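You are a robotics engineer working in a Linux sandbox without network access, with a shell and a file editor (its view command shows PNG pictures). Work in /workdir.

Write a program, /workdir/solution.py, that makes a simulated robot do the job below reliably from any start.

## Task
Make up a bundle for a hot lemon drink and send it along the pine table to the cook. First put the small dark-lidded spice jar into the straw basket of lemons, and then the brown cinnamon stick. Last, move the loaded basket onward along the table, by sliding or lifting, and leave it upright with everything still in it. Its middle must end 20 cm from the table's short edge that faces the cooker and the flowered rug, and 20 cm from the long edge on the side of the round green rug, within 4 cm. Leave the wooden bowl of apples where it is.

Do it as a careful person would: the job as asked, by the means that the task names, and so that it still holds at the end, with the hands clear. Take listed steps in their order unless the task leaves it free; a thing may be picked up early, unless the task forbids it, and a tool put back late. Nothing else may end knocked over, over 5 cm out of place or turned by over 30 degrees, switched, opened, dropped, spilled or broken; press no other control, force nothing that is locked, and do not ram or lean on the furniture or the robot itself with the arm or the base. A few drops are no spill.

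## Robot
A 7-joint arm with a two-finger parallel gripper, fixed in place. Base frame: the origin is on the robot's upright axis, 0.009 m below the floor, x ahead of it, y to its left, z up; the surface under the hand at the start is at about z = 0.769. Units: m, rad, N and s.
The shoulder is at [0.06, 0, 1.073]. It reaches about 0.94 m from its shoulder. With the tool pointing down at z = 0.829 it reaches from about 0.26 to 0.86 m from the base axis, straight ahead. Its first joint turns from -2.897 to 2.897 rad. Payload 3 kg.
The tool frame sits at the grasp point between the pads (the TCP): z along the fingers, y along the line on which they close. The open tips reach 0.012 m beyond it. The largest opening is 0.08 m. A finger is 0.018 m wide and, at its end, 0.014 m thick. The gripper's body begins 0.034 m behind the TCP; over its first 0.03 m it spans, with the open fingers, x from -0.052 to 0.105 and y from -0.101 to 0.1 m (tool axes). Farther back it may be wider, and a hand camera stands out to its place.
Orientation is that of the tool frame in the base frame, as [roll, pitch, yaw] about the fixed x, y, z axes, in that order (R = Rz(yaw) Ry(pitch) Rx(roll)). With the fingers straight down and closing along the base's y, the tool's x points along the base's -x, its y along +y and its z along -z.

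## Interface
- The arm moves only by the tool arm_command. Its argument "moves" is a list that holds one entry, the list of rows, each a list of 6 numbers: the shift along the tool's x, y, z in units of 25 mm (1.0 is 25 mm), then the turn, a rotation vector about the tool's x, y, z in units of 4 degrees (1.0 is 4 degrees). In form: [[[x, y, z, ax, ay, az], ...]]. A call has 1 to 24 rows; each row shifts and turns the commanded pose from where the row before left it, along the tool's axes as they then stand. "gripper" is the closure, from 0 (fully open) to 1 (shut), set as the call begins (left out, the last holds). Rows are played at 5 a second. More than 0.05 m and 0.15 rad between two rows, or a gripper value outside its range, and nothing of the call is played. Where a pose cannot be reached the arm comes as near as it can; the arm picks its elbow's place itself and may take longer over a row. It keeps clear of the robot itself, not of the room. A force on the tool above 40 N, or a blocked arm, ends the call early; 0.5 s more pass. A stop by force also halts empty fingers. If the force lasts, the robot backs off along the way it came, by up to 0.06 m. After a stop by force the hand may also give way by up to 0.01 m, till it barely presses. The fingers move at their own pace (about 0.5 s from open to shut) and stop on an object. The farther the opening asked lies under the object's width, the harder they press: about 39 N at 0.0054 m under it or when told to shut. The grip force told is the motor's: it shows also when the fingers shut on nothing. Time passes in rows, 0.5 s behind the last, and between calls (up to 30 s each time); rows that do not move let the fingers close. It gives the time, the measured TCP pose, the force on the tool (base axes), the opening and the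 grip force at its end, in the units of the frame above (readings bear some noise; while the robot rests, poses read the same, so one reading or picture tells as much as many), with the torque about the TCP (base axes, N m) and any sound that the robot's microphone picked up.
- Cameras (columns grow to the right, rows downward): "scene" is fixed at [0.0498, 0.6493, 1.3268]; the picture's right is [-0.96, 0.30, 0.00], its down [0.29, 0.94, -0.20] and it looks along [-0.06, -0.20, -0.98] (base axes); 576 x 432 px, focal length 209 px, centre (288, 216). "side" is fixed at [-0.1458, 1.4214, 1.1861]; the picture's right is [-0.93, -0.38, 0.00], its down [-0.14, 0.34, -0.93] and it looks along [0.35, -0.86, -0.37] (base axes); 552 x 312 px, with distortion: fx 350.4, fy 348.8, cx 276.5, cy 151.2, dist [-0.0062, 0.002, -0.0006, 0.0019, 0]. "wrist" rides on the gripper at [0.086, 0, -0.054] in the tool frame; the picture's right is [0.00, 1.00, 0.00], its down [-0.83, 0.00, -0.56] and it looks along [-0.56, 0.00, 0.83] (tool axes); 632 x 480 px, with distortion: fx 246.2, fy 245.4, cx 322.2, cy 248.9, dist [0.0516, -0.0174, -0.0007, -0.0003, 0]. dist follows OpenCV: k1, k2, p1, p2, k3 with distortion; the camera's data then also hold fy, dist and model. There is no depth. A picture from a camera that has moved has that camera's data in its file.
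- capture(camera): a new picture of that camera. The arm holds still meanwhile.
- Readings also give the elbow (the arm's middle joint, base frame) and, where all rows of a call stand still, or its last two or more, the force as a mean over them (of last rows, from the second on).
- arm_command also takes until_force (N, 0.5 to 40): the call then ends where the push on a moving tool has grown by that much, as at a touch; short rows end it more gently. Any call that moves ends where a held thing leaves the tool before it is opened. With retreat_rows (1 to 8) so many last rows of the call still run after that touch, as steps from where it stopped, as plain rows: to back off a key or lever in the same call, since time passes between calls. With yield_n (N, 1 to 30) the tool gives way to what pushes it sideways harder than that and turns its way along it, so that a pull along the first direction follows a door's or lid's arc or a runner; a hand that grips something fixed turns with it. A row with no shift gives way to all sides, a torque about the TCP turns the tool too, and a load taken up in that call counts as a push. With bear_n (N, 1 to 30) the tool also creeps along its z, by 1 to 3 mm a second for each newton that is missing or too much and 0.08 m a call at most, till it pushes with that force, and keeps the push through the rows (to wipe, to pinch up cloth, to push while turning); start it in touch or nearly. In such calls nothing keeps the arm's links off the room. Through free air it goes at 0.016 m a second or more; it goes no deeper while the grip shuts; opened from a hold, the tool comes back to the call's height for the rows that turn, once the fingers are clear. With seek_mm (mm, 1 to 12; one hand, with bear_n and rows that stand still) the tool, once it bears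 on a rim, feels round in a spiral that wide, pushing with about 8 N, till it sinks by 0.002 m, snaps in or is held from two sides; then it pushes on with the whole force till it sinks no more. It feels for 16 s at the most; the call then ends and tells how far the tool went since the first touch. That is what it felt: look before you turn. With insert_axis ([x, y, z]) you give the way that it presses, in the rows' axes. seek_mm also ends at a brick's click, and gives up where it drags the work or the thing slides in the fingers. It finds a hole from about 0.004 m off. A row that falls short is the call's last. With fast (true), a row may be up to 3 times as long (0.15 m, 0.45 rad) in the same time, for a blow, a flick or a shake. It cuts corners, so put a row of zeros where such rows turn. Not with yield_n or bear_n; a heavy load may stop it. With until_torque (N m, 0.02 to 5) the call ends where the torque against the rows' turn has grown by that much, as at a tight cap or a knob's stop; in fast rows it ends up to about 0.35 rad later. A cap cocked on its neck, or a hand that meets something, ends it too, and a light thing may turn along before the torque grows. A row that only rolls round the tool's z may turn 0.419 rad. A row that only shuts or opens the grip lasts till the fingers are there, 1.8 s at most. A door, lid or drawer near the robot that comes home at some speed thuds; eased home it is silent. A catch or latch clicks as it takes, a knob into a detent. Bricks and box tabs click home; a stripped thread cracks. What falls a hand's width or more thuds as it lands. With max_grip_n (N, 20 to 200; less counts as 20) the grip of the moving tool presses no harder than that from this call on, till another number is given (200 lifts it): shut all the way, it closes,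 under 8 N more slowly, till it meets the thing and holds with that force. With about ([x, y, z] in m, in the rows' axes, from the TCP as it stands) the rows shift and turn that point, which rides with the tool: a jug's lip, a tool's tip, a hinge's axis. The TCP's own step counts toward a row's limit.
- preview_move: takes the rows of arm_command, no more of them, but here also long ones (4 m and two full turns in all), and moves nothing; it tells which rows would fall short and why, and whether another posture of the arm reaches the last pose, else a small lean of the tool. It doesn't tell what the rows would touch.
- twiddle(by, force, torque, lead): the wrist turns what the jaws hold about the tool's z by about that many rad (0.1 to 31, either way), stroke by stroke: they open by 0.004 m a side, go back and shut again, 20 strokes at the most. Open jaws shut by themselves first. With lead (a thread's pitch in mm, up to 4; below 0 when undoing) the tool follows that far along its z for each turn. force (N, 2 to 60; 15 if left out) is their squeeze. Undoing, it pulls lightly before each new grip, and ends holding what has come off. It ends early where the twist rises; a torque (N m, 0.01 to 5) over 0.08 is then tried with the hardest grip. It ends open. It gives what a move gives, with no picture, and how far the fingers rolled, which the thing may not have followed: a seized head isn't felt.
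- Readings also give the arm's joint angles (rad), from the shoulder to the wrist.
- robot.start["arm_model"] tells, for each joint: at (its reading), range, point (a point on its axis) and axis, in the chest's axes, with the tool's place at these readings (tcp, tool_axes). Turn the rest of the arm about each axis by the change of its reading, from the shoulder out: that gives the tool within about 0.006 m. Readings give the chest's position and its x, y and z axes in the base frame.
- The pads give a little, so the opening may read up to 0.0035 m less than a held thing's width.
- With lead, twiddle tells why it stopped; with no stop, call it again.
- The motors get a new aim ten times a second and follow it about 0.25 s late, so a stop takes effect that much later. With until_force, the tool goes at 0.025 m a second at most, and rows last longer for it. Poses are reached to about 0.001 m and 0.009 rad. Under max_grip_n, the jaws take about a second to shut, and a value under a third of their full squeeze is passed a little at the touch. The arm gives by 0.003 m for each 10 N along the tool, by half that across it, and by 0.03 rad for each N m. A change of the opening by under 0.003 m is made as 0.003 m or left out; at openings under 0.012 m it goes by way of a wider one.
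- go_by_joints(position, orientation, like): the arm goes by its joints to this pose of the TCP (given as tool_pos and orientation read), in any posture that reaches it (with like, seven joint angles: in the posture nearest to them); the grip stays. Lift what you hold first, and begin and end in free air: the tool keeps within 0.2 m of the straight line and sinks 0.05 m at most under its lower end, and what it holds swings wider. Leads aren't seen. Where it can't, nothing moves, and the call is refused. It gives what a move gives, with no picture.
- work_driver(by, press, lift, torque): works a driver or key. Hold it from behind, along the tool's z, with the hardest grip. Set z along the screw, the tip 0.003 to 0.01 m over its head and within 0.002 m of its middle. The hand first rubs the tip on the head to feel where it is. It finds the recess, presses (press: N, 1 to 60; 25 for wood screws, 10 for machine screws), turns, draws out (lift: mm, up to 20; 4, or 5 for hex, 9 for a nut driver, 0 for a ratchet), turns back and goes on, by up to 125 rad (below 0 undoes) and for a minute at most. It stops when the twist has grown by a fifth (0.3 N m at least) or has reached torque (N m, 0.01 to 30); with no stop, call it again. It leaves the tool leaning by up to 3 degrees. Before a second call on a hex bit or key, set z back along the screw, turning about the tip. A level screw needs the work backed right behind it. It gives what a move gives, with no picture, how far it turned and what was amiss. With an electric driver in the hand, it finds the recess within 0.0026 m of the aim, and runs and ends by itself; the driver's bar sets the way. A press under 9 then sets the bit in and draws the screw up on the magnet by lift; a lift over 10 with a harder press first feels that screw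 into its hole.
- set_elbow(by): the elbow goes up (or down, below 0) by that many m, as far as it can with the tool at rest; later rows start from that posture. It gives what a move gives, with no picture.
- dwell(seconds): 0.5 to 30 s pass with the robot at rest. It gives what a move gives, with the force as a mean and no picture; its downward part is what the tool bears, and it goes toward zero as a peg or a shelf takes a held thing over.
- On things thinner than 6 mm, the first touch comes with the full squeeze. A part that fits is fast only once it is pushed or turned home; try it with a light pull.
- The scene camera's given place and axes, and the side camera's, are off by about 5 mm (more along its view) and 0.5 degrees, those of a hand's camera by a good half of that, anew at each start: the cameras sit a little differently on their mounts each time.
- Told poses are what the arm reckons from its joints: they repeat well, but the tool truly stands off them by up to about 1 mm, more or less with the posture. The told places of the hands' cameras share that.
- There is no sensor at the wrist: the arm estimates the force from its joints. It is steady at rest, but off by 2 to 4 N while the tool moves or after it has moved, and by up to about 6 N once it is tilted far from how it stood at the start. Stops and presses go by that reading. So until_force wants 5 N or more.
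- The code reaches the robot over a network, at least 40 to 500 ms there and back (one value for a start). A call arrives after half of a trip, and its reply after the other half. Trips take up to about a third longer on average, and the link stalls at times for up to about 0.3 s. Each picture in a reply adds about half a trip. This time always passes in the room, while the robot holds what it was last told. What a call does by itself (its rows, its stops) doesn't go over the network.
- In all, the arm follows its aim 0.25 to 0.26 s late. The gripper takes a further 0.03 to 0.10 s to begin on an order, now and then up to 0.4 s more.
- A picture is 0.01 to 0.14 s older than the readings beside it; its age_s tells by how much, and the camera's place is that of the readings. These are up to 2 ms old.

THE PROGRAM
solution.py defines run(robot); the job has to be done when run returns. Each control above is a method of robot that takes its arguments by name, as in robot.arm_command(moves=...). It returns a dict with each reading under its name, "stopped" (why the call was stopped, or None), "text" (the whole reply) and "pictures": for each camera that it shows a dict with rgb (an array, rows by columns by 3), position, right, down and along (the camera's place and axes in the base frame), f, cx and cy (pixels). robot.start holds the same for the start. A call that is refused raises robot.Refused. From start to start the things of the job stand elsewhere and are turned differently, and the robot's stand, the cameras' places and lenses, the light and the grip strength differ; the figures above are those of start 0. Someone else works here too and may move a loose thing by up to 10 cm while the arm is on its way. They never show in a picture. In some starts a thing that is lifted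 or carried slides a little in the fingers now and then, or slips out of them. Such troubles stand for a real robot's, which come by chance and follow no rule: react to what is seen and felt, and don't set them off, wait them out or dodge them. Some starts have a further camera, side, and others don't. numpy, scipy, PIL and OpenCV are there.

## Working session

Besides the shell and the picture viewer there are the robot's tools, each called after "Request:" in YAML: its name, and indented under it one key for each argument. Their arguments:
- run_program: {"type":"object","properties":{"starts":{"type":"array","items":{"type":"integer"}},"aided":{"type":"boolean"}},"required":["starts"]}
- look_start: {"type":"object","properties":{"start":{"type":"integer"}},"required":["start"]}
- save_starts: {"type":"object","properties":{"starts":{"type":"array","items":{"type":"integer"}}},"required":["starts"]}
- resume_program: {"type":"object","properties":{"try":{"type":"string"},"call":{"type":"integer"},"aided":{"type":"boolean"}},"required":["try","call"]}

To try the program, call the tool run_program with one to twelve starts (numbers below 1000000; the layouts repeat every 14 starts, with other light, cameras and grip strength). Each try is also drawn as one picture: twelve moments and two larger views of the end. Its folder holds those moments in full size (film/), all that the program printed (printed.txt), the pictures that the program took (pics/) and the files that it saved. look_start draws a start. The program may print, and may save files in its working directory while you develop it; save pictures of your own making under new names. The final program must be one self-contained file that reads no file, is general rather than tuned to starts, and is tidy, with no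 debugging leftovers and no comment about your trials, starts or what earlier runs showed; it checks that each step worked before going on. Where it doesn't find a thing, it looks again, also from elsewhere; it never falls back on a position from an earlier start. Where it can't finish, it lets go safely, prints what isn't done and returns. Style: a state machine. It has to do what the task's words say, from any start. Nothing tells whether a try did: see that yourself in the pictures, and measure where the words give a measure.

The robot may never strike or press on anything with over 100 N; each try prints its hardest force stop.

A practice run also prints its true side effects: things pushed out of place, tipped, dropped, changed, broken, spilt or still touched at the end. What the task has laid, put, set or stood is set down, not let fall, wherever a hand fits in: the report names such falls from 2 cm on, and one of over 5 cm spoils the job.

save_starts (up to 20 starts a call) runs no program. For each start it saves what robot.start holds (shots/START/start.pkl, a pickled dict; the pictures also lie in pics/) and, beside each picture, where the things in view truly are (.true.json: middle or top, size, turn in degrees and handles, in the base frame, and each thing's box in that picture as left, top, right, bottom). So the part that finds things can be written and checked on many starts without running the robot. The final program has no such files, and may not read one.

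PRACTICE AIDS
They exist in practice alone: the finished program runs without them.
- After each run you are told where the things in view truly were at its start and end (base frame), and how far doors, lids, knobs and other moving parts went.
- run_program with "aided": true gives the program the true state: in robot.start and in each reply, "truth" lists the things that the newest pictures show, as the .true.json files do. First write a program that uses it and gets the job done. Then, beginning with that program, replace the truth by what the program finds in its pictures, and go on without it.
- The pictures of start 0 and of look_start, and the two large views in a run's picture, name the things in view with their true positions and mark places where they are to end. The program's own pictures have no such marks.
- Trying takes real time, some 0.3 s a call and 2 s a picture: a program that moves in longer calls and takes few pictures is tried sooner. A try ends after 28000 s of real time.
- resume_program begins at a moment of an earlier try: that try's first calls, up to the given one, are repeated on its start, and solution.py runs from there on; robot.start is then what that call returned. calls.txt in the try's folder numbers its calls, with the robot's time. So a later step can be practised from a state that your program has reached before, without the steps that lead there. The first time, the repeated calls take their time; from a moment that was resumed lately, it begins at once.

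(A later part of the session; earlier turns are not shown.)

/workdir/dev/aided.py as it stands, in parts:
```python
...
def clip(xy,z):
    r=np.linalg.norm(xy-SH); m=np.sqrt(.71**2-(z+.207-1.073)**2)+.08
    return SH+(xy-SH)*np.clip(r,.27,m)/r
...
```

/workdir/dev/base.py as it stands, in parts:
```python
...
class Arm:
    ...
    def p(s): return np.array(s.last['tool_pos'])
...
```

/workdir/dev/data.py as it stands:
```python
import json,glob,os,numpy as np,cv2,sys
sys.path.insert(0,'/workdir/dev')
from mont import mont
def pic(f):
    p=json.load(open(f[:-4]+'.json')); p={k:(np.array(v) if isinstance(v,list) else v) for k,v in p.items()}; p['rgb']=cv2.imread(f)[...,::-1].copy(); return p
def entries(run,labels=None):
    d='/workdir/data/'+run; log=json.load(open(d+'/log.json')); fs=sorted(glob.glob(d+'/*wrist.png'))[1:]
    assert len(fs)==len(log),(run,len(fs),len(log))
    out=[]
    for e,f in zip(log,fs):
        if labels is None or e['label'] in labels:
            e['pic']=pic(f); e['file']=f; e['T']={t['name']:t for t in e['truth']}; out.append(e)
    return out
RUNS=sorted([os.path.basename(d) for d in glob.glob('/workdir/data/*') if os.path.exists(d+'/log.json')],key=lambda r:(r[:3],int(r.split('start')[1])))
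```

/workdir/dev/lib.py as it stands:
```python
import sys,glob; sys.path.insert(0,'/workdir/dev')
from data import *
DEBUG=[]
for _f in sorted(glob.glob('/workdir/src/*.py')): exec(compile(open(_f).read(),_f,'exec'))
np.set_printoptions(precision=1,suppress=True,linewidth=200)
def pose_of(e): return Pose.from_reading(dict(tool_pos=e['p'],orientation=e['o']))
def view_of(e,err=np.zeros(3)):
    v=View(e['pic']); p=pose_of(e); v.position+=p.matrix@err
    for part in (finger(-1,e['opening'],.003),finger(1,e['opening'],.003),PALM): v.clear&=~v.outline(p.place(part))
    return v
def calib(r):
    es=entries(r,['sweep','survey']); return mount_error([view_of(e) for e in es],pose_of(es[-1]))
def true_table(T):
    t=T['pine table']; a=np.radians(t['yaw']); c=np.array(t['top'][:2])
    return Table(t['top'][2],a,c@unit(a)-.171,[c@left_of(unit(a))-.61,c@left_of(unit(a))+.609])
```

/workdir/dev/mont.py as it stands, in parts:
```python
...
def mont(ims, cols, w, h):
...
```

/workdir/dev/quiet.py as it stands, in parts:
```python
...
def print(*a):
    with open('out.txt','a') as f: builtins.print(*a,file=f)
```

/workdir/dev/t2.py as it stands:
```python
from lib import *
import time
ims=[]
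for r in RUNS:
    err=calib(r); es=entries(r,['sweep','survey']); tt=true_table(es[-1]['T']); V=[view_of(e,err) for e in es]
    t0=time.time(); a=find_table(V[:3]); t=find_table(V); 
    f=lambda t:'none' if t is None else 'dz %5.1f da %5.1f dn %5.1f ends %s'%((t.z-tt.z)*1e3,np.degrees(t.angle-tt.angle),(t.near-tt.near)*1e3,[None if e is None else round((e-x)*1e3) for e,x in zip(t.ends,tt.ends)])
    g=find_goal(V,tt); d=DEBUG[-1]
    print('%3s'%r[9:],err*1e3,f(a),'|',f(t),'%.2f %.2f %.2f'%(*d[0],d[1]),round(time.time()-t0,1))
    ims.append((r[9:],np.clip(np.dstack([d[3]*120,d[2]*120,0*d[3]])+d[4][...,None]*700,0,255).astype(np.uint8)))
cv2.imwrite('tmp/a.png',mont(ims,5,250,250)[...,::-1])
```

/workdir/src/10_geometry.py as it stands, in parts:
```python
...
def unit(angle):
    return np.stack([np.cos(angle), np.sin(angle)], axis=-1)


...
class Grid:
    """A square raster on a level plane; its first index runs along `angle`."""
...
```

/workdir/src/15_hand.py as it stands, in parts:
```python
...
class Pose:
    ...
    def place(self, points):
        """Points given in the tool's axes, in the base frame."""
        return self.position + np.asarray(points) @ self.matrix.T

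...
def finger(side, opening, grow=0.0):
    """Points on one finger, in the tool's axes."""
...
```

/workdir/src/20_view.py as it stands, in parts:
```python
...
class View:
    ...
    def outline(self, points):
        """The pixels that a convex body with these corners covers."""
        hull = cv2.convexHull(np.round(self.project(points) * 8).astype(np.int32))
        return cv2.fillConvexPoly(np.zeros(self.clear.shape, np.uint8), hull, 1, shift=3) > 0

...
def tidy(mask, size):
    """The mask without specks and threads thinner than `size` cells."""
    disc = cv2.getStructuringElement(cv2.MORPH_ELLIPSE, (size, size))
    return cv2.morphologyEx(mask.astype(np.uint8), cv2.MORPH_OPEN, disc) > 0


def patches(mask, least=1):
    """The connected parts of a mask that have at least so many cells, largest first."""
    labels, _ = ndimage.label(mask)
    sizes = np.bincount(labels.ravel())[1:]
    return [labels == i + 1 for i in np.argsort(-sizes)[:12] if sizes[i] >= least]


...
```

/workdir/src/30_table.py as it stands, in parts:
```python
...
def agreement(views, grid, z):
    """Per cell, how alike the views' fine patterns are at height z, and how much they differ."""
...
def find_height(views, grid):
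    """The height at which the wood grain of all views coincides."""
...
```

View /workdir/tmp/a.png

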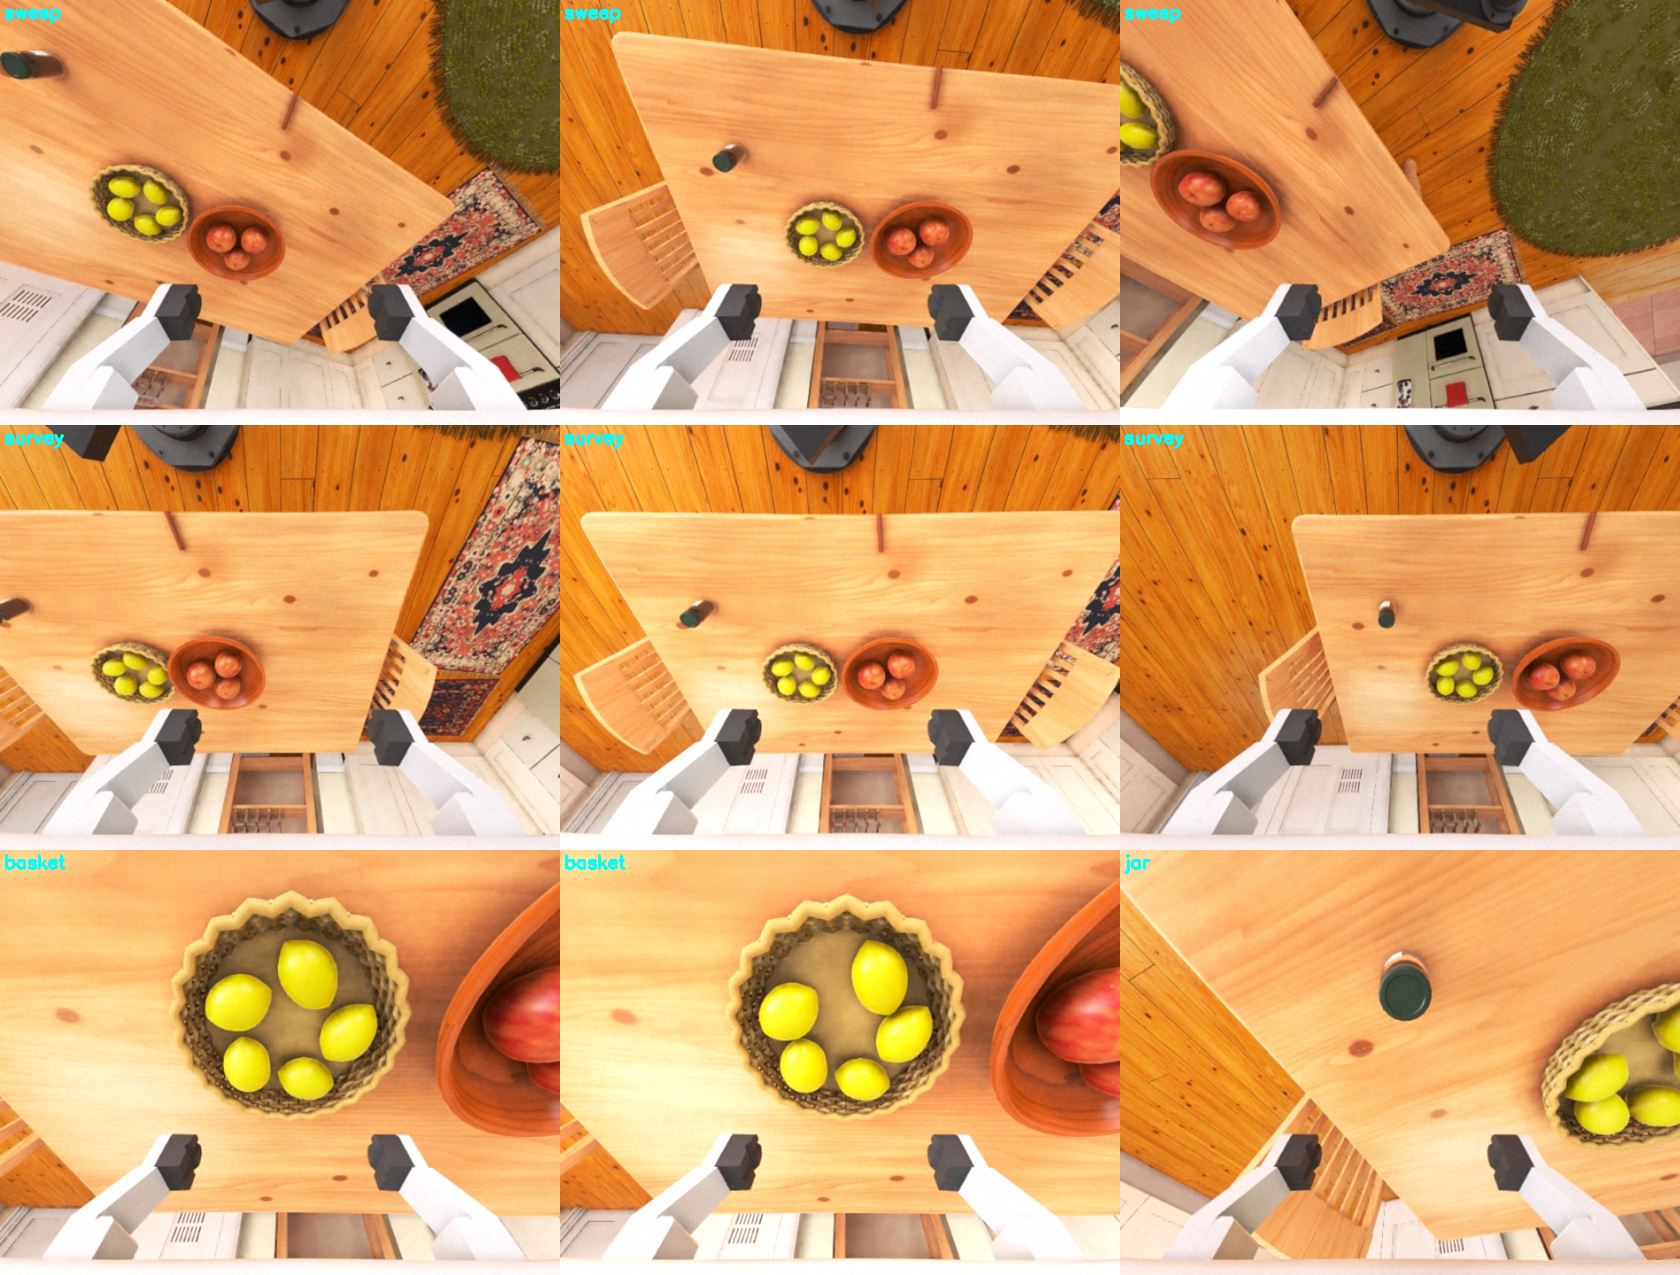

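```bash
cd /workdir && cat > dev/t3.py <<'E'
from lib import *
ims=[]
for r in RUNS:
    err=calib(r); es=entries(r,['sweep','survey']); tt=true_table(es[-1]['T']); views=[view_of(e,err) for e in es]
    centre = np.mean([view.position[:2] + 0.4 * view.axes[2, :2] for view in views], axis=0)
    z = find_height(views, Grid(centre, 0.5, 0.004))
    grid = Grid(centre, 0.95, 0.004,tt.angle)
    alike, difference = agreement(views, grid, z)
    sure = alike > 0.5
    parts = patches(tidy(difference < 2 * np.percentile(difference[sure], 40), 7), 300)
    top = np.any([part for part in parts if alike[part].mean() > 0.3] or [False], axis=0)
    ims.append((r[9:],np.dstack([np.clip(alike,0,1)*255,top*150,np.clip(difference*5000,0,255)]).astype(np.uint8)[120:]))
cv2.imwrite('tmp/a.png',mont(ims,4,400,300)[...,::-1])
E
python dev/t3.py
```

```text
(no output)
```

View /workdir/tmp/a.png

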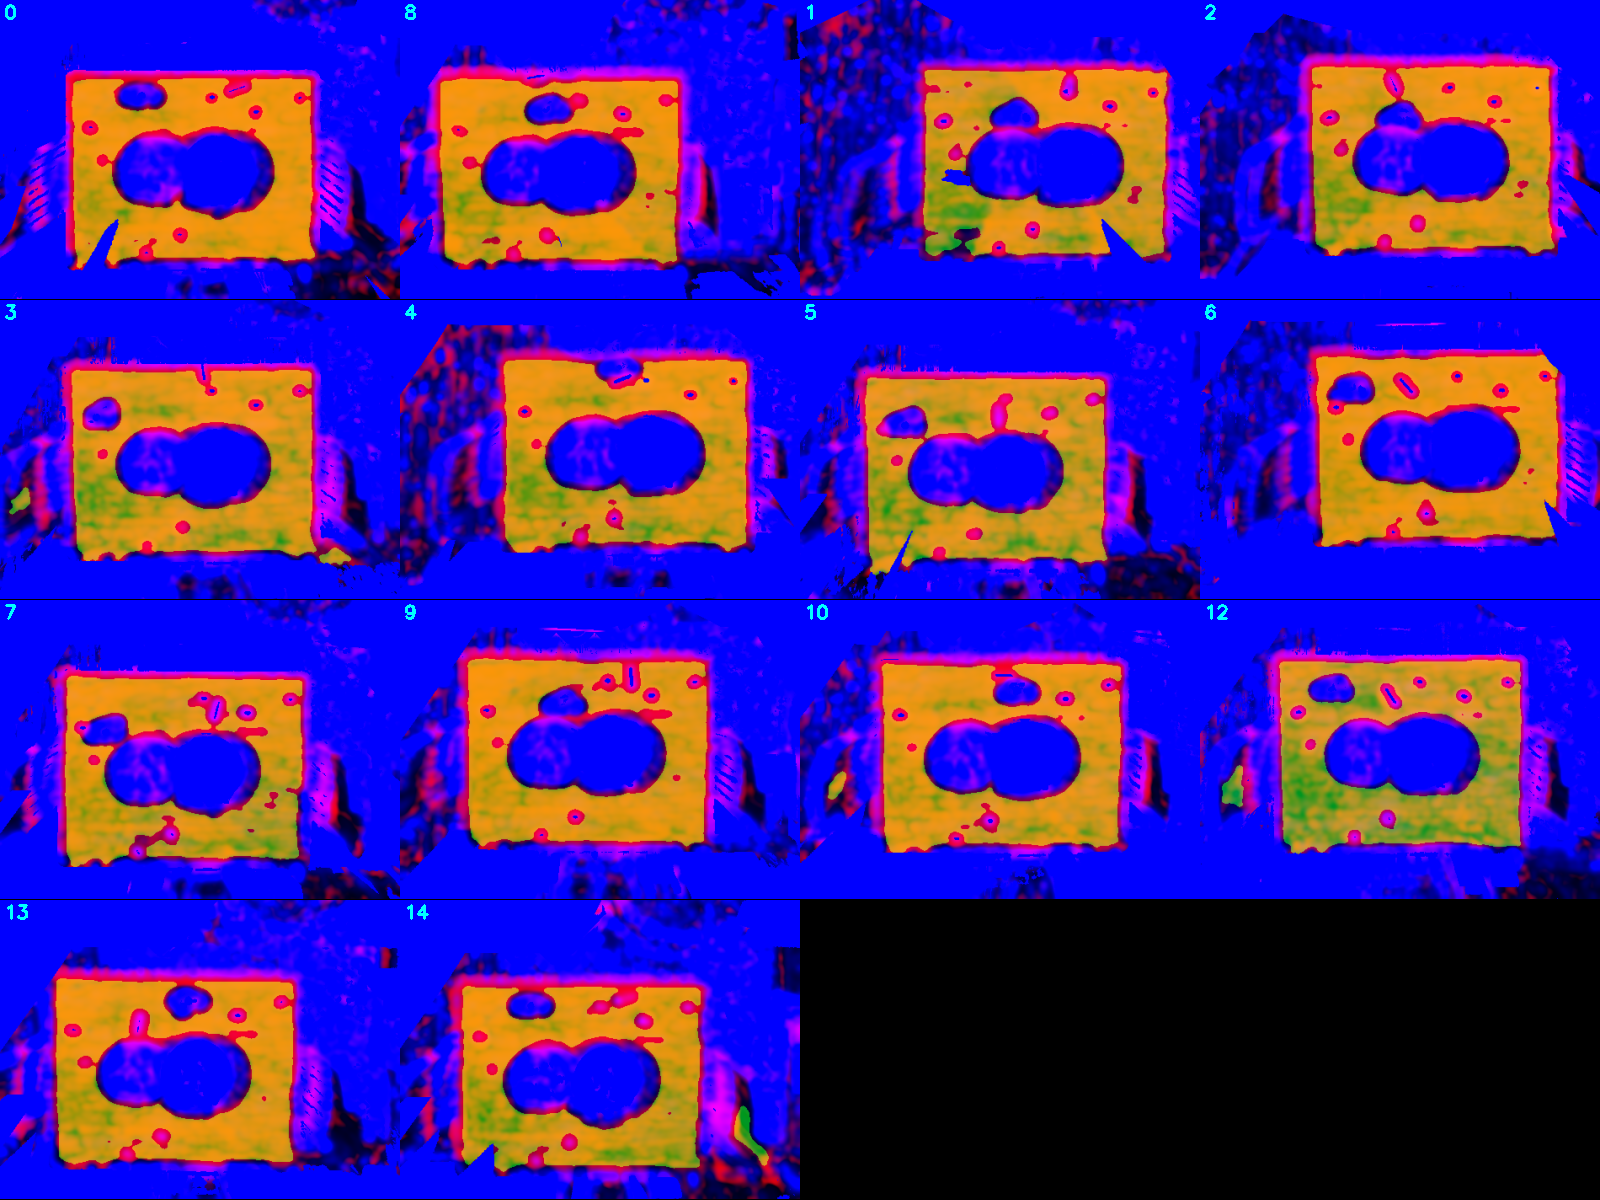

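```bash
cd /workdir && cat > dev/v1.py <<'E'
from lib import *
ims=[]
for a in sys.argv[1:]:
    r,l=a.split(':'); r=[x for x in RUNS if x.endswith('start'+r)][-1]
    ims+=[(r[9:]+e['label'],e['pic']['rgb']) for e in entries(r,l.split(','))]
cv2.imwrite('tmp/a.png',mont(ims,4,420,319)[...,::-1])
E
python dev/v1.py 6:jar_hover,jar_grip,basket_jarheld,basket_jar,stick,stick_hover,basket_full 8:basket_jarheld,basket_jarhover,stick_hover,stick_low,stick_held,basket_stickhover,stick_down,basket_full,rim_hover
```

```text
(no output)
```

View /workdir/tmp/a.png

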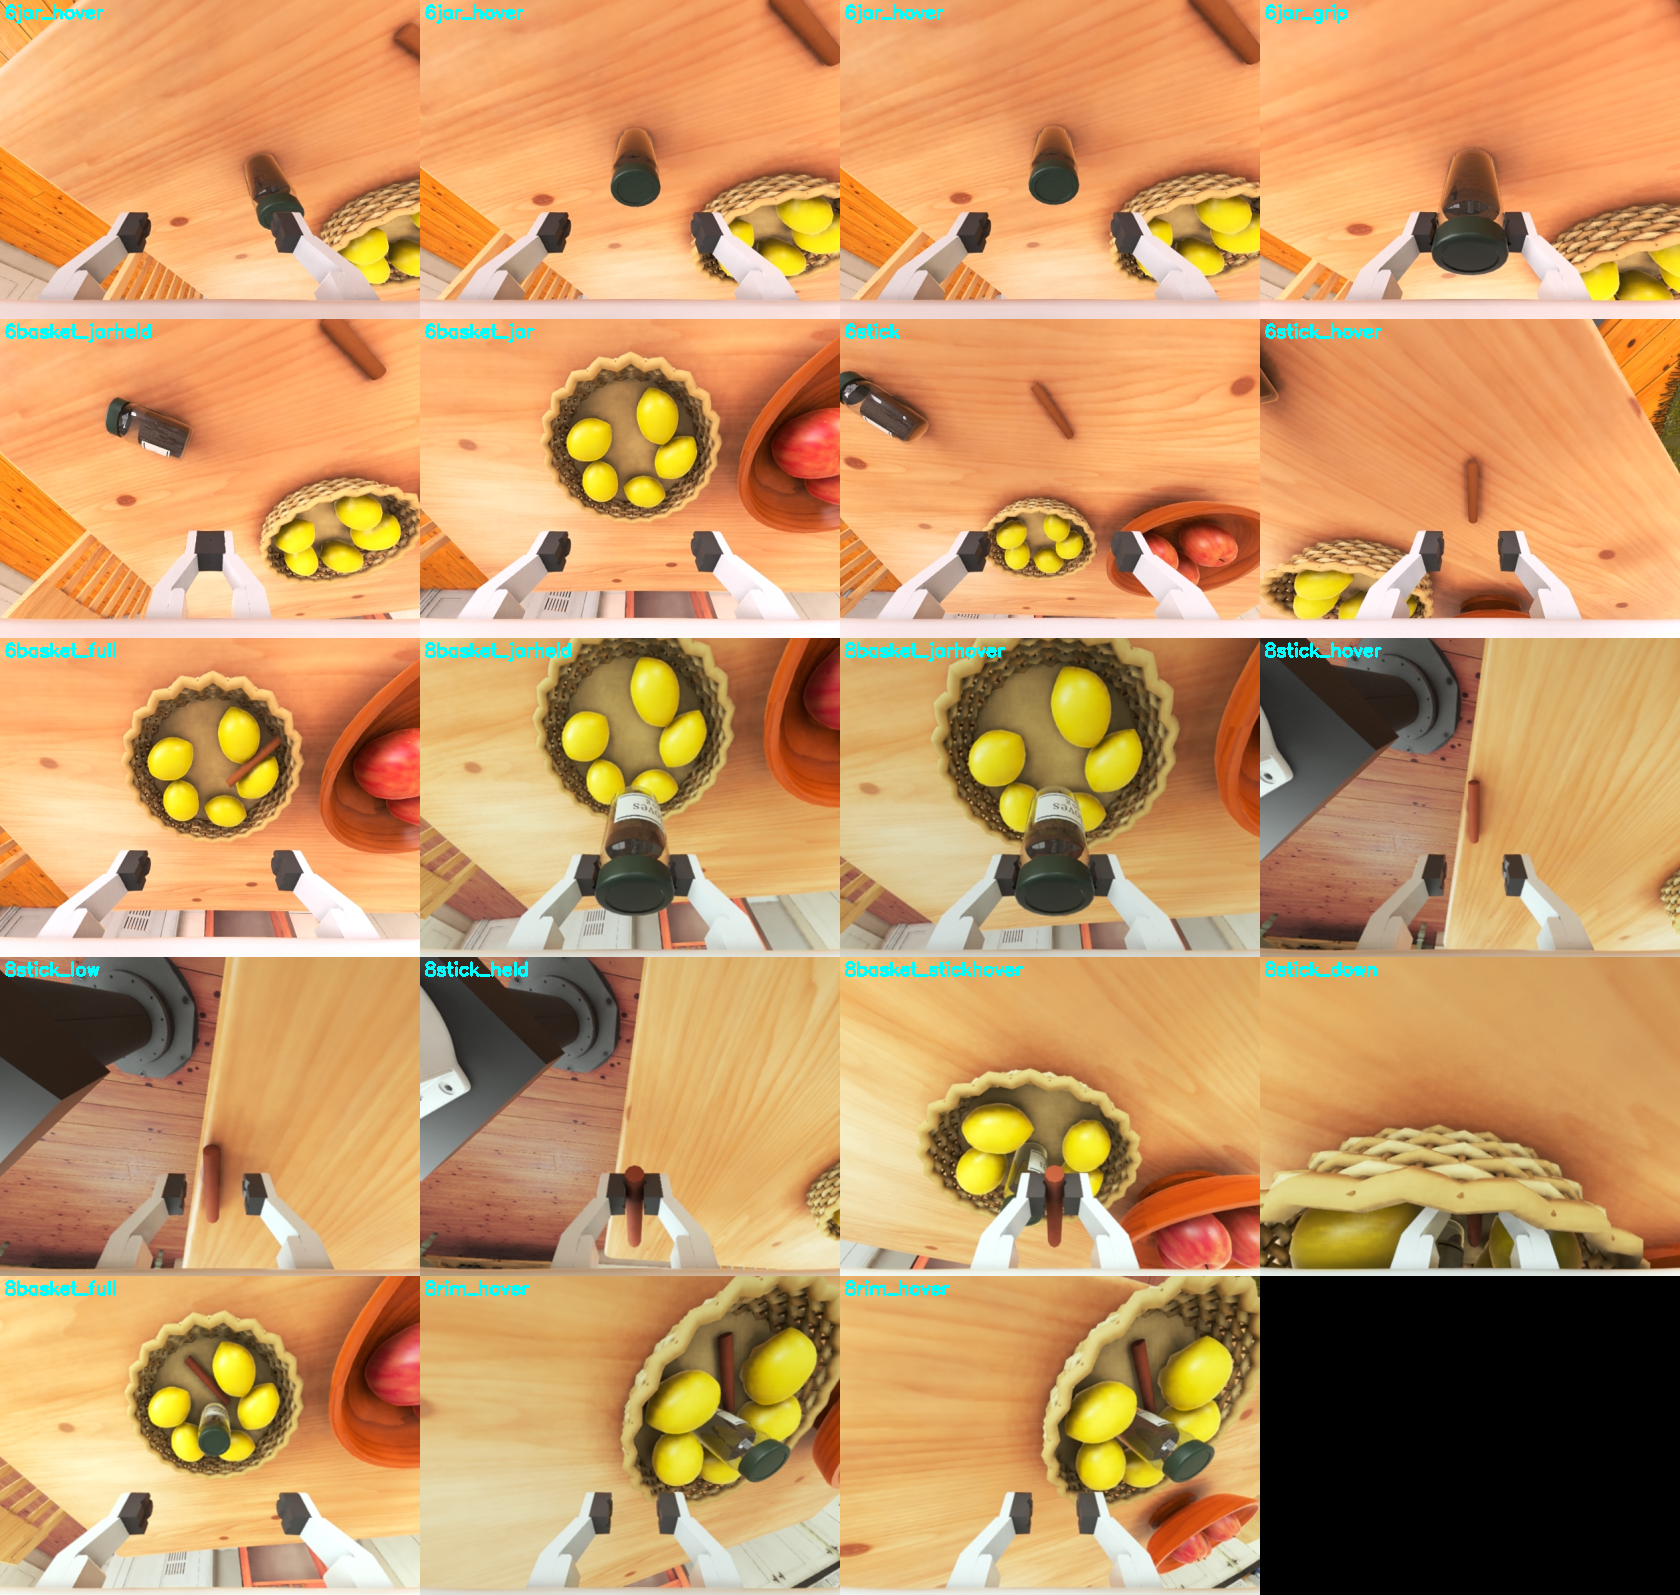

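```bash
cd /workdir && cat > dev/t4.py <<'E'
from lib import *
np.set_printoptions(precision=2)
ims=[]
for r in RUNS:
    es=entries(r,['sweep','survey']); V=[view_of(e) for e in es]; p=pose_of(es[-1]); v=V[-1]
    med=np.median([x.rgb for x in V],axis=0)
    fm=v.outline(p.place(finger(1,.08,-.002)))|v.outline(p.place(finger(-1,.08,-.002)))
    px=med[fm]; g=px[:,1]
    white=px[(g>120)&(px.max(1)<245)]; pad=px[g<90]
    lg=lambda c:np.log(np.median(c[:,[0,2]]/c[:,1:2],axis=0))
    e=entries(r,['jar_hover'])[-1]; w=view_of(e,calib(r)); c=np.array(e['T']['cloves jar']['centre'])+[0,0,.0425]
    m=w.outline(at(c[:2]+.016*unit(np.arange(12)/2),c[2])); lid=w.rgb[m]
    m=w.outline(at(c[:2]+.01*unit(np.arange(12)/2),c[2]-.05)); body=w.rgb[m]
    print(r[9:].rjust(2),'white',lg(white),len(white),'pad',lg(pad),np.median(pad[:,1]).round(),'lid',lg(lid),np.median(lid[:,1]).round(),'lid-white',lg(lid)-lg(white),'lid-pad',lg(lid)-lg(pad),'body',lg(body)-lg(white),'table',lg(w.rgb[50:150,280:350].reshape(-1,3))-lg(white))
    im=med.copy(); im[fm&~ndimage.binary_erosion(fm)]=[0,255,0]; ims.append((r[9:],im[300:].astype(np.uint8)))
cv2.imwrite('tmp/a.png',mont(ims,3,632,180)[...,::-1])
E
python dev/t4.py; python dev/t2.py; python dev/t4.py >/dev/null
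```

```text
 0 white [ 0.06 -0.06] 22659 pad [ 0.11 -0.1 ] 60.0 lid [-0.1  -0.27] 65.0 lid-white [-0.15 -0.2 ] lid-pad [-0.2  -0.17] body [ 0.19 -0.23] table [ 0.3  -0.48]
 8 white [-0.02 -0.04] 16489 pad [ 0.02 -0.07] 68.0 lid [-0.19 -0.24] 66.0 lid-white [-0.16 -0.19] lid-pad [-0.21 -0.17] body [ 0.2  -0.26] table [ 0.28 -0.48]
 1 white [0.09 0.05] 17147 pad [0.1  0.07] 64.0 lid [-0.13 -0.09] 64.0 lid-white [-0.22 -0.14] lid-pad [-0.23 -0.15] body [ 0.24 -0.25] table [ 0.33 -0.47]
 2 white [0.01 0.03] 22290 pad [0.05 0.02] 73.0 lid [-0.17 -0.21] 66.0 lid-white [-0.18 -0.24] lid-pad [-0.22 -0.23] body [ 0.35 -0.25] table [ 0.4  -0.53]
 3 white [ 0.05 -0.03] 13633 pad [ 0.07 -0.02] 73.0 lid [-0.14 -0.2 ] 69.0 lid-white [-0.18 -0.17] lid-pad [-0.21 -0.19] body [ 0.37 -0.26] table [ 0.36 -0.53]
 4 white [ 0.14 -0.01] 17803 pad [0.18 0.  ] 67.0 lid [-0.03 -0.19] 62.0 lid-white [-0.17 -0.18] lid-pad [-0.21 -0.19] body [ 0.13 -0.12] table [ 0.41 -0.67]
 5 white [ 0.02 -0.11] 18297 pad [ 0.05 -0.13] 56.0 lid [-0.13 -0.28] 68.0 lid-white [-0.15 -0.17] lid-pad [-0.18 -0.14] body [ 0.07 -0.26] table [ 0.32 -0.47]
 6 white [ 0.09 -0.05] 10781 pad [ 0.1  -0.02] 68.0 lid [-0.12 -0.19] 58.0 lid-white [-0.21 -0.14] lid-pad [-0.22 -0.17] body [ 0.32 -0.31] table [ 0.38 -0.45]
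 7 white [-0.02 -0.03] 18430 pad [ 0.01 -0.04] 73.0 lid [-0.22 -0.24] 69.0 lid-white [-0.19 -0.21] lid-pad [-0.22 -0.2 ] body [ 0.39 -0.28] table [ 0.4 -0.6]
 9 white [ 0.13 -0.02] 22132 pad [ 0.18 -0.04] 58.0 lid [ 0.   -0.21] 56.0 lid-white [-0.13 -0.19] lid-pad [-0.18 -0.17] body [ 0.3  -0.22] table [ 0.31 -0.56]
10 white [0.08 0.08] 16655 pad [0.11 0.09] 58.0 lid [-0.11 -0.1 ] 55.0 lid-white [-0.19 -0.18] lid-pad [-0.22 -0.19] body [ 0.14 -0.26] table [ 0.42 -0.44]
12 white [ 0.03 -0.05] 22741 pad [ 0.07 -0.09] 52.0 lid [-0.16 -0.27] 40.0 lid-white [-0.18 -0.22] lid-pad [-0.23 -0.18] body [ 0.31 -0.4 ] table [ 0.39 -0.54]
13 white [-0.01 -0.05] 21651 pad [ 0.02 -0.06] 55.0 lid [-0.18 -0.28] 45.0 lid-white [-0.17 -0.23] lid-pad [-0.21 -0.22] body [ 0.15 -0.2 ] table [ 0.3  -0.45]
14 white [-0.03 -0.08] 20374 pad [ 0.01 -0.09] 68.0 lid [-0.21 -0.24] 72.0 lid-white [-0.19 -0.16] lid-pad [-0.23 -0.14] body [ 0.13 -0.23] table [ 0.23 -0.52]
  0 [-0.  -0.4 -0.2] dz  -3.0 da   0.1 dn  -3.0 ends [None, -6] | dz  -3.0 da   0.1 dn  -4.5 ends [8, -7] 0.00 0.51 1.41 1.8
  8 [1.6 1.  0.7] dz   3.0 da   0.1 dn  -4.9 ends [None, -10] | dz   0.0 da   0.1 dn  -4.9 ends [12, -7] 0.00 0.53 1.50 1.7
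  1 [-0.7  2.2  1.8] dz -13.0 da  -0.8 dn  -4.6 ends [8, None] | dz  -4.0 da  -0.5 dn  -4.4 ends [9, -2] 0.00 0.39 0.00 1.7
  2 [ 0.1 -2.3 -0.6] dz   3.0 da  -0.1 dn  -4.8 ends [18, None] | dz   0.0 da  -0.0 dn  -3.9 ends [15, -3] 0.00 0.40 0.06 1.7
  3 [-0.6  0.1  0.2] dz  -2.0 da   0.3 dn  -4.3 ends [None, -10] | dz  -2.0 da   0.2 dn  -4.7 ends [8, -6] 0.00 0.56 1.05 1.7
  4 [ 2.7 -3.1  1.7] dz  -8.0 da  -0.1 dn  -0.9 ends [4, None] | dz  -2.0 da   0.2 dn  -1.4 ends [5, -8] 0.00 0.39 0.00 1.8
  5 [0. 0. 0.] dz  -1.0 da  -0.0 dn  -6.9 ends [254, -14] | dz  -1.0 da  -0.2 dn  -6.3 ends [13, -12] 0.00 0.39 1.71 1.8
  6 [ 2.   1.7 -2.1] dz   4.0 da   0.2 dn   0.5 ends [15, None] | dz  -2.0 da   0.5 dn  -2.0 ends [8, -8] 0.00 0.37 0.00 1.7
  7 [-0.5  0.   1. ] dz   7.0 da  -0.1 dn  -4.2 ends [268, -18] | dz   4.0 da  -0.4 dn  -6.0 ends [13, -11] 0.00 0.49 1.45 1.8
  9 [-0.5  0.5  0.6] dz   6.0 da  -0.2 dn  -3.8 ends [None, -15] | dz   0.0 da  -0.5 dn  -8.5 ends [15, -4] 0.00 0.40 0.00 1.6
 10 [-0.3  0.4 -0.7] dz   6.0 da   0.3 dn  -3.3 ends [13, -25] | dz   0.0 da   0.1 dn  -3.8 ends [-255, -12] 0.00 0.46 0.00 1.7
 12 [-0.1 -3.3 -2.3] dz  -9.0 da   0.1 dn  -2.3 ends [9, 3] | dz  -3.0 da   0.2 dn  -3.3 ends [-251, -2] 0.00 0.38 0.66 1.7
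 13 [0.2 2.1 2.7] dz   0.0 da  -0.1 dn  -4.8 ends [None, -8] | dz   3.0 da  -0.3 dn  -6.8 ends [16, -8] 0.00 0.52 1.40 1.7
 14 [1.2 1.8 0.3] dz   3.0 da  -0.1 dn  -8.4 ends [340, -12] | dz   3.0 da   0.0 dn  -5.8 ends [8, -15] 0.00 0.35 1.46 1.6
```

View /workdir/tmp/a.png

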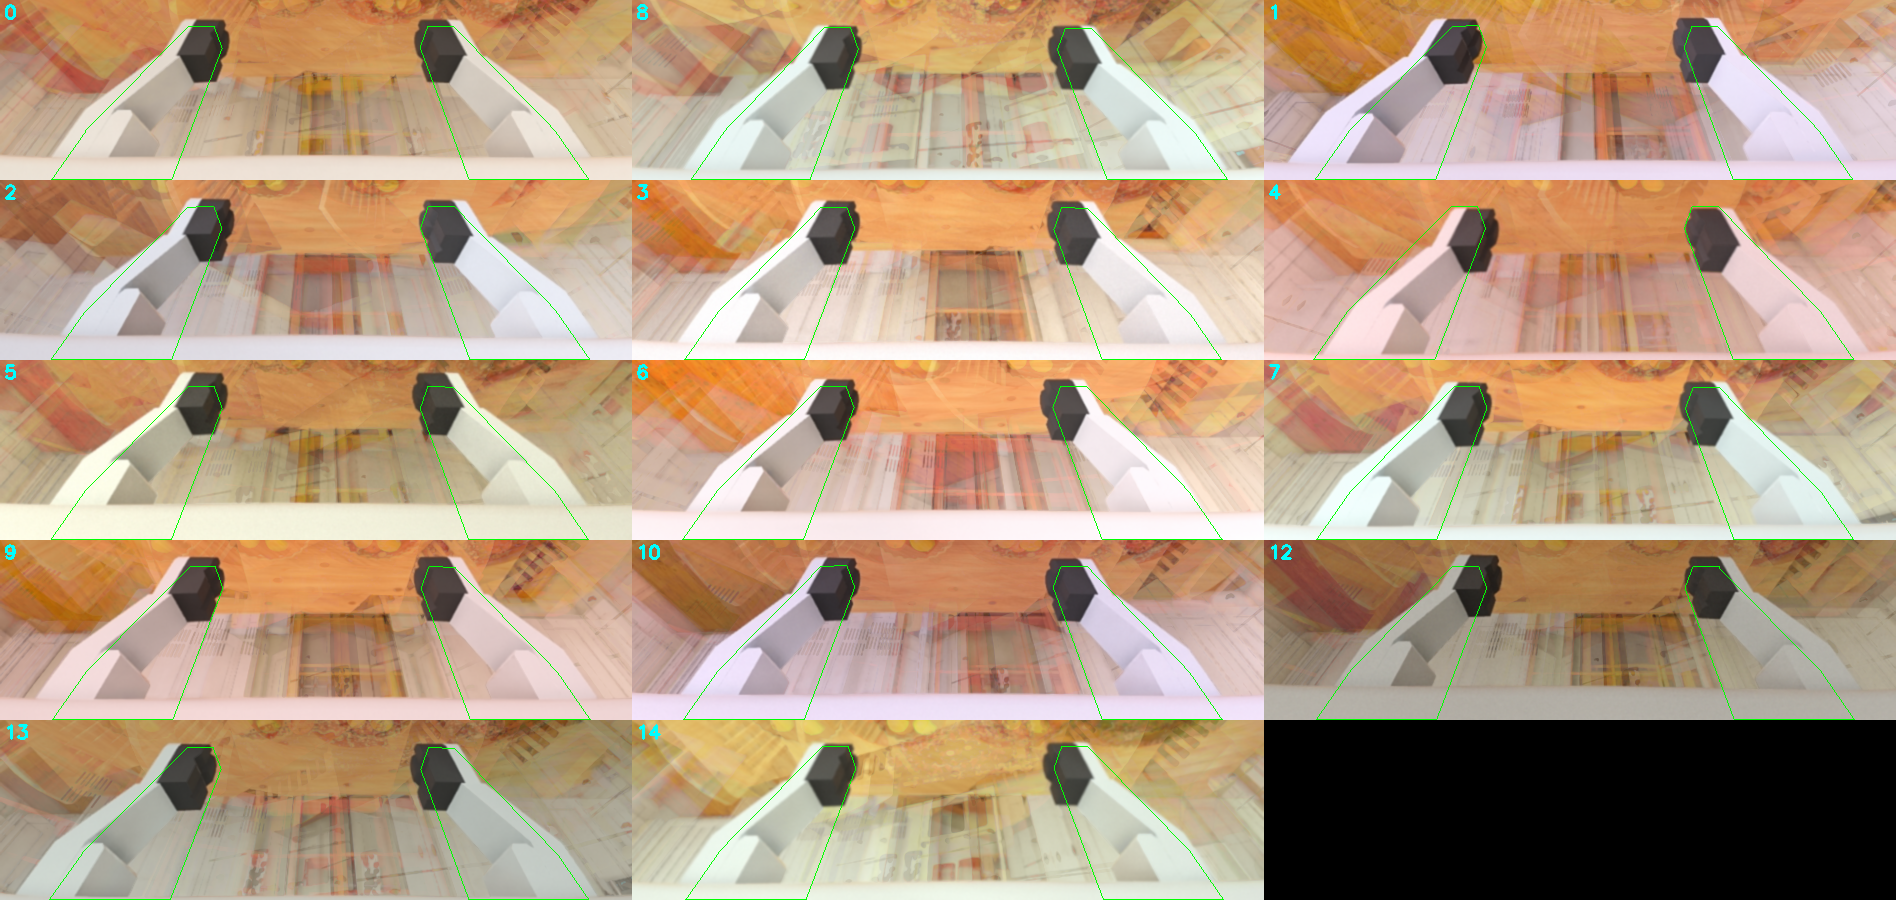

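```bash
cd /workdir && cat > dev/t5.py <<'E'
from lib import *
for r in RUNS:
    s=r[9:].rjust(2)
    for e in entries(r,['jar_grip','basket_jarheld','basket_jarhover','stick_grip','stick_held','basket_stickheld','basket_stickhover']):
        n='cloves jar' if 'jar' in e['label'] else 'cinnamon quill'
        t=[t for t in e['seen'] if t['name']==n]
        if e['label'].endswith('grip'): s+='\n    '+str(e['T'][n]['size'])
        if t: t=t[0]; p=pose_of(e); s+=' %s t%d o%.1f|'%(((np.array(t['centre'])-p.position)@p.matrix*1e3).round().astype(int),t['tilt'],e['opening']*1e3)
    print(s)
E
python dev/t5.py
```

```text
 0
    [0.044, 0.044, 0.085] [ 1 -1 29] t0 o44.0| [ 1 -1 30] t1 o44.0| [ 1 -1 29] t1 o44.0|
    [0.011, 0.079, 0.012] [-27   0   8] t0 o9.1| [-27   0   7] t0 o8.8| [-66  46 135] t90 o0.0| [  5 451 111] t90 o0.0|
 8
    [0.044, 0.044, 0.085] [ 0 -1 31] t0 o43.3| [ 1  0 30] t0 o43.3| [ 1  0 31] t0 o43.3|
    [0.012, 0.084, 0.012] [-30   2   7] t0 o11.0| [-29   1   6] t0 o10.6| [-31   0   7] t0 o10.6| [-30  -1   7] t0 o10.6|
 1
    [0.044, 0.044, 0.085] [ 0  0 29] t0 o43.3| [-1  0 30] t0 o43.3| [ 0  0 29] t0 o43.3|
    [0.012, 0.086, 0.013] [-92 -36   8] t0 o0.0| [-91 -35 119] t0 o0.0| [255 237 194] t0 o0.0| [ 43 323 108] t0 o0.0|
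 2
    [0.044, 0.044, 0.085] [ 0 -1 30] t0 o43.8| [205  36 157] t0 o0.0| [203  45 107] t0 o0.0|
    [0.011, 0.079, 0.012] [-54 -73   7] t0 o0.0| [-56 -74 119] t0 o0.0| [248 -67 196] t0 o0.0| [ 80 254 107] t0 o0.0|
 3
    [0.044, 0.044, 0.085] [ 0  0 30] t0 o43.7| [ 0  0 30] t0 o43.7| [ 0  0 29] t1 o43.7|
    [0.011, 0.076, 0.011] [-25 -10  18] t0 o6.0| [-25  -9 119] t0 o6.0| [377 211 194] t0 o6.0| [145 370 107] t0 o6.0|
 4
    [0.044, 0.044, 0.085] [ 1  0 30] t1 o43.2| [ 1  0 30] t1 o43.2| [ 2  0 30] t1 o43.2|
    [0.012, 0.085, 0.013] [-31   0   7] t0 o10.5| [-30  -1   7] t0 o10.5| [-30   0   7] t0 o10.5| [-30   0   7] t0 o10.5|
 5
    [0.044, 0.044, 0.085] [-1  0 28] t0 o43.0| [ 0  0 28] t1 o43.0| [-1  0 27] t1 o43.0|
    [0.012, 0.084, 0.012] [ 10 -86   7] t0 o0.0| [  9 -87 118] t0 o0.0| [245 140 193] t0 o0.0| [ 97 227 107] t0 o0.0|
 6
    [0.044, 0.044, 0.085] [ 0  0 29] t0 o43.1| [ 30 -69 137] t90 o0.0| [ 266 -199  125] t90 o0.0|
    [0.012, 0.085, 0.012] [-29   0   6] t0 o10.8| [-30   1   7] t0 o10.9| [-29   0   6] t0 o10.9| [-28   0   7] t0 o10.9|
 7
    [0.044, 0.044, 0.085] [ 0  0 29] t0 o43.8| [ 0  0 29] t0 o43.8| [ 0  0 30] t0 o43.8|
    [0.012, 0.082, 0.012] [-28   1   7] t0 o10.1| [-26   1 119] t0 o5.8| [227 326 197] t0 o0.0| [  2 387 106] t0 o0.0|
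 9
    [0.044, 0.044, 0.085] [-1 -1 29] t0 o43.9| [-1 -1 29] t0 o43.9| [-1  0 29] t0 o43.9|
    [0.013, 0.088, 0.013] [-31   0   7] t0 o11.5| [-31  -1   7] t0 o11.2| [-30   0   7] t0 o11.2| [-30  -1   7] t0 o11.2|
10
    [0.044, 0.044, 0.085] [ 0 -1 30] t0 o44.0| [ 1 -1 30] t1 o44.0| [ 0 -1 29] t1 o44.0|
    [0.011, 0.076, 0.011] [-25  -1   8] t0 o8.8| [-25  -1   8] t0 o8.8| [-25   0   8] t1 o8.8| [-25  -1   8] t2 o8.8|
12
    [0.044, 0.044, 0.085] [-1  0 29] t0 o43.2| [-1  0 29] t0 o43.2| [-1  0 28] t0 o43.2|
    [0.012, 0.084, 0.012] [43 71  7] t0 o0.0| [ 43  71 118] t0 o0.0| [326 134 196] t0 o0.0| [160 270 108] t0 o0.0|
13
    [0.044, 0.044, 0.085] [ 0  0 29] t0 o43.6| [ 0  0 30] t0 o43.6| [ 0  0 30] t0 o43.6|
    [0.012, 0.084, 0.012] [-28   0   8] t0 o10.4| [-29   0   8] t0 o9.7| [-28   0   8] t1 o9.7| [-29   0   8] t0 o9.7|
14
    [0.044, 0.044, 0.085] [ 1  0 29] t0 o44.0| [ 1  1 29] t0 o44.0| [ 1  1 29] t1 o44.0|
    [0.011, 0.079, 0.012] [-27   0   8] t0 o8.5| [-27  -1   7] t0 o8.5| [-43  43 151] t0 o0.0| [-27 318 111] t0 o0.0|
```

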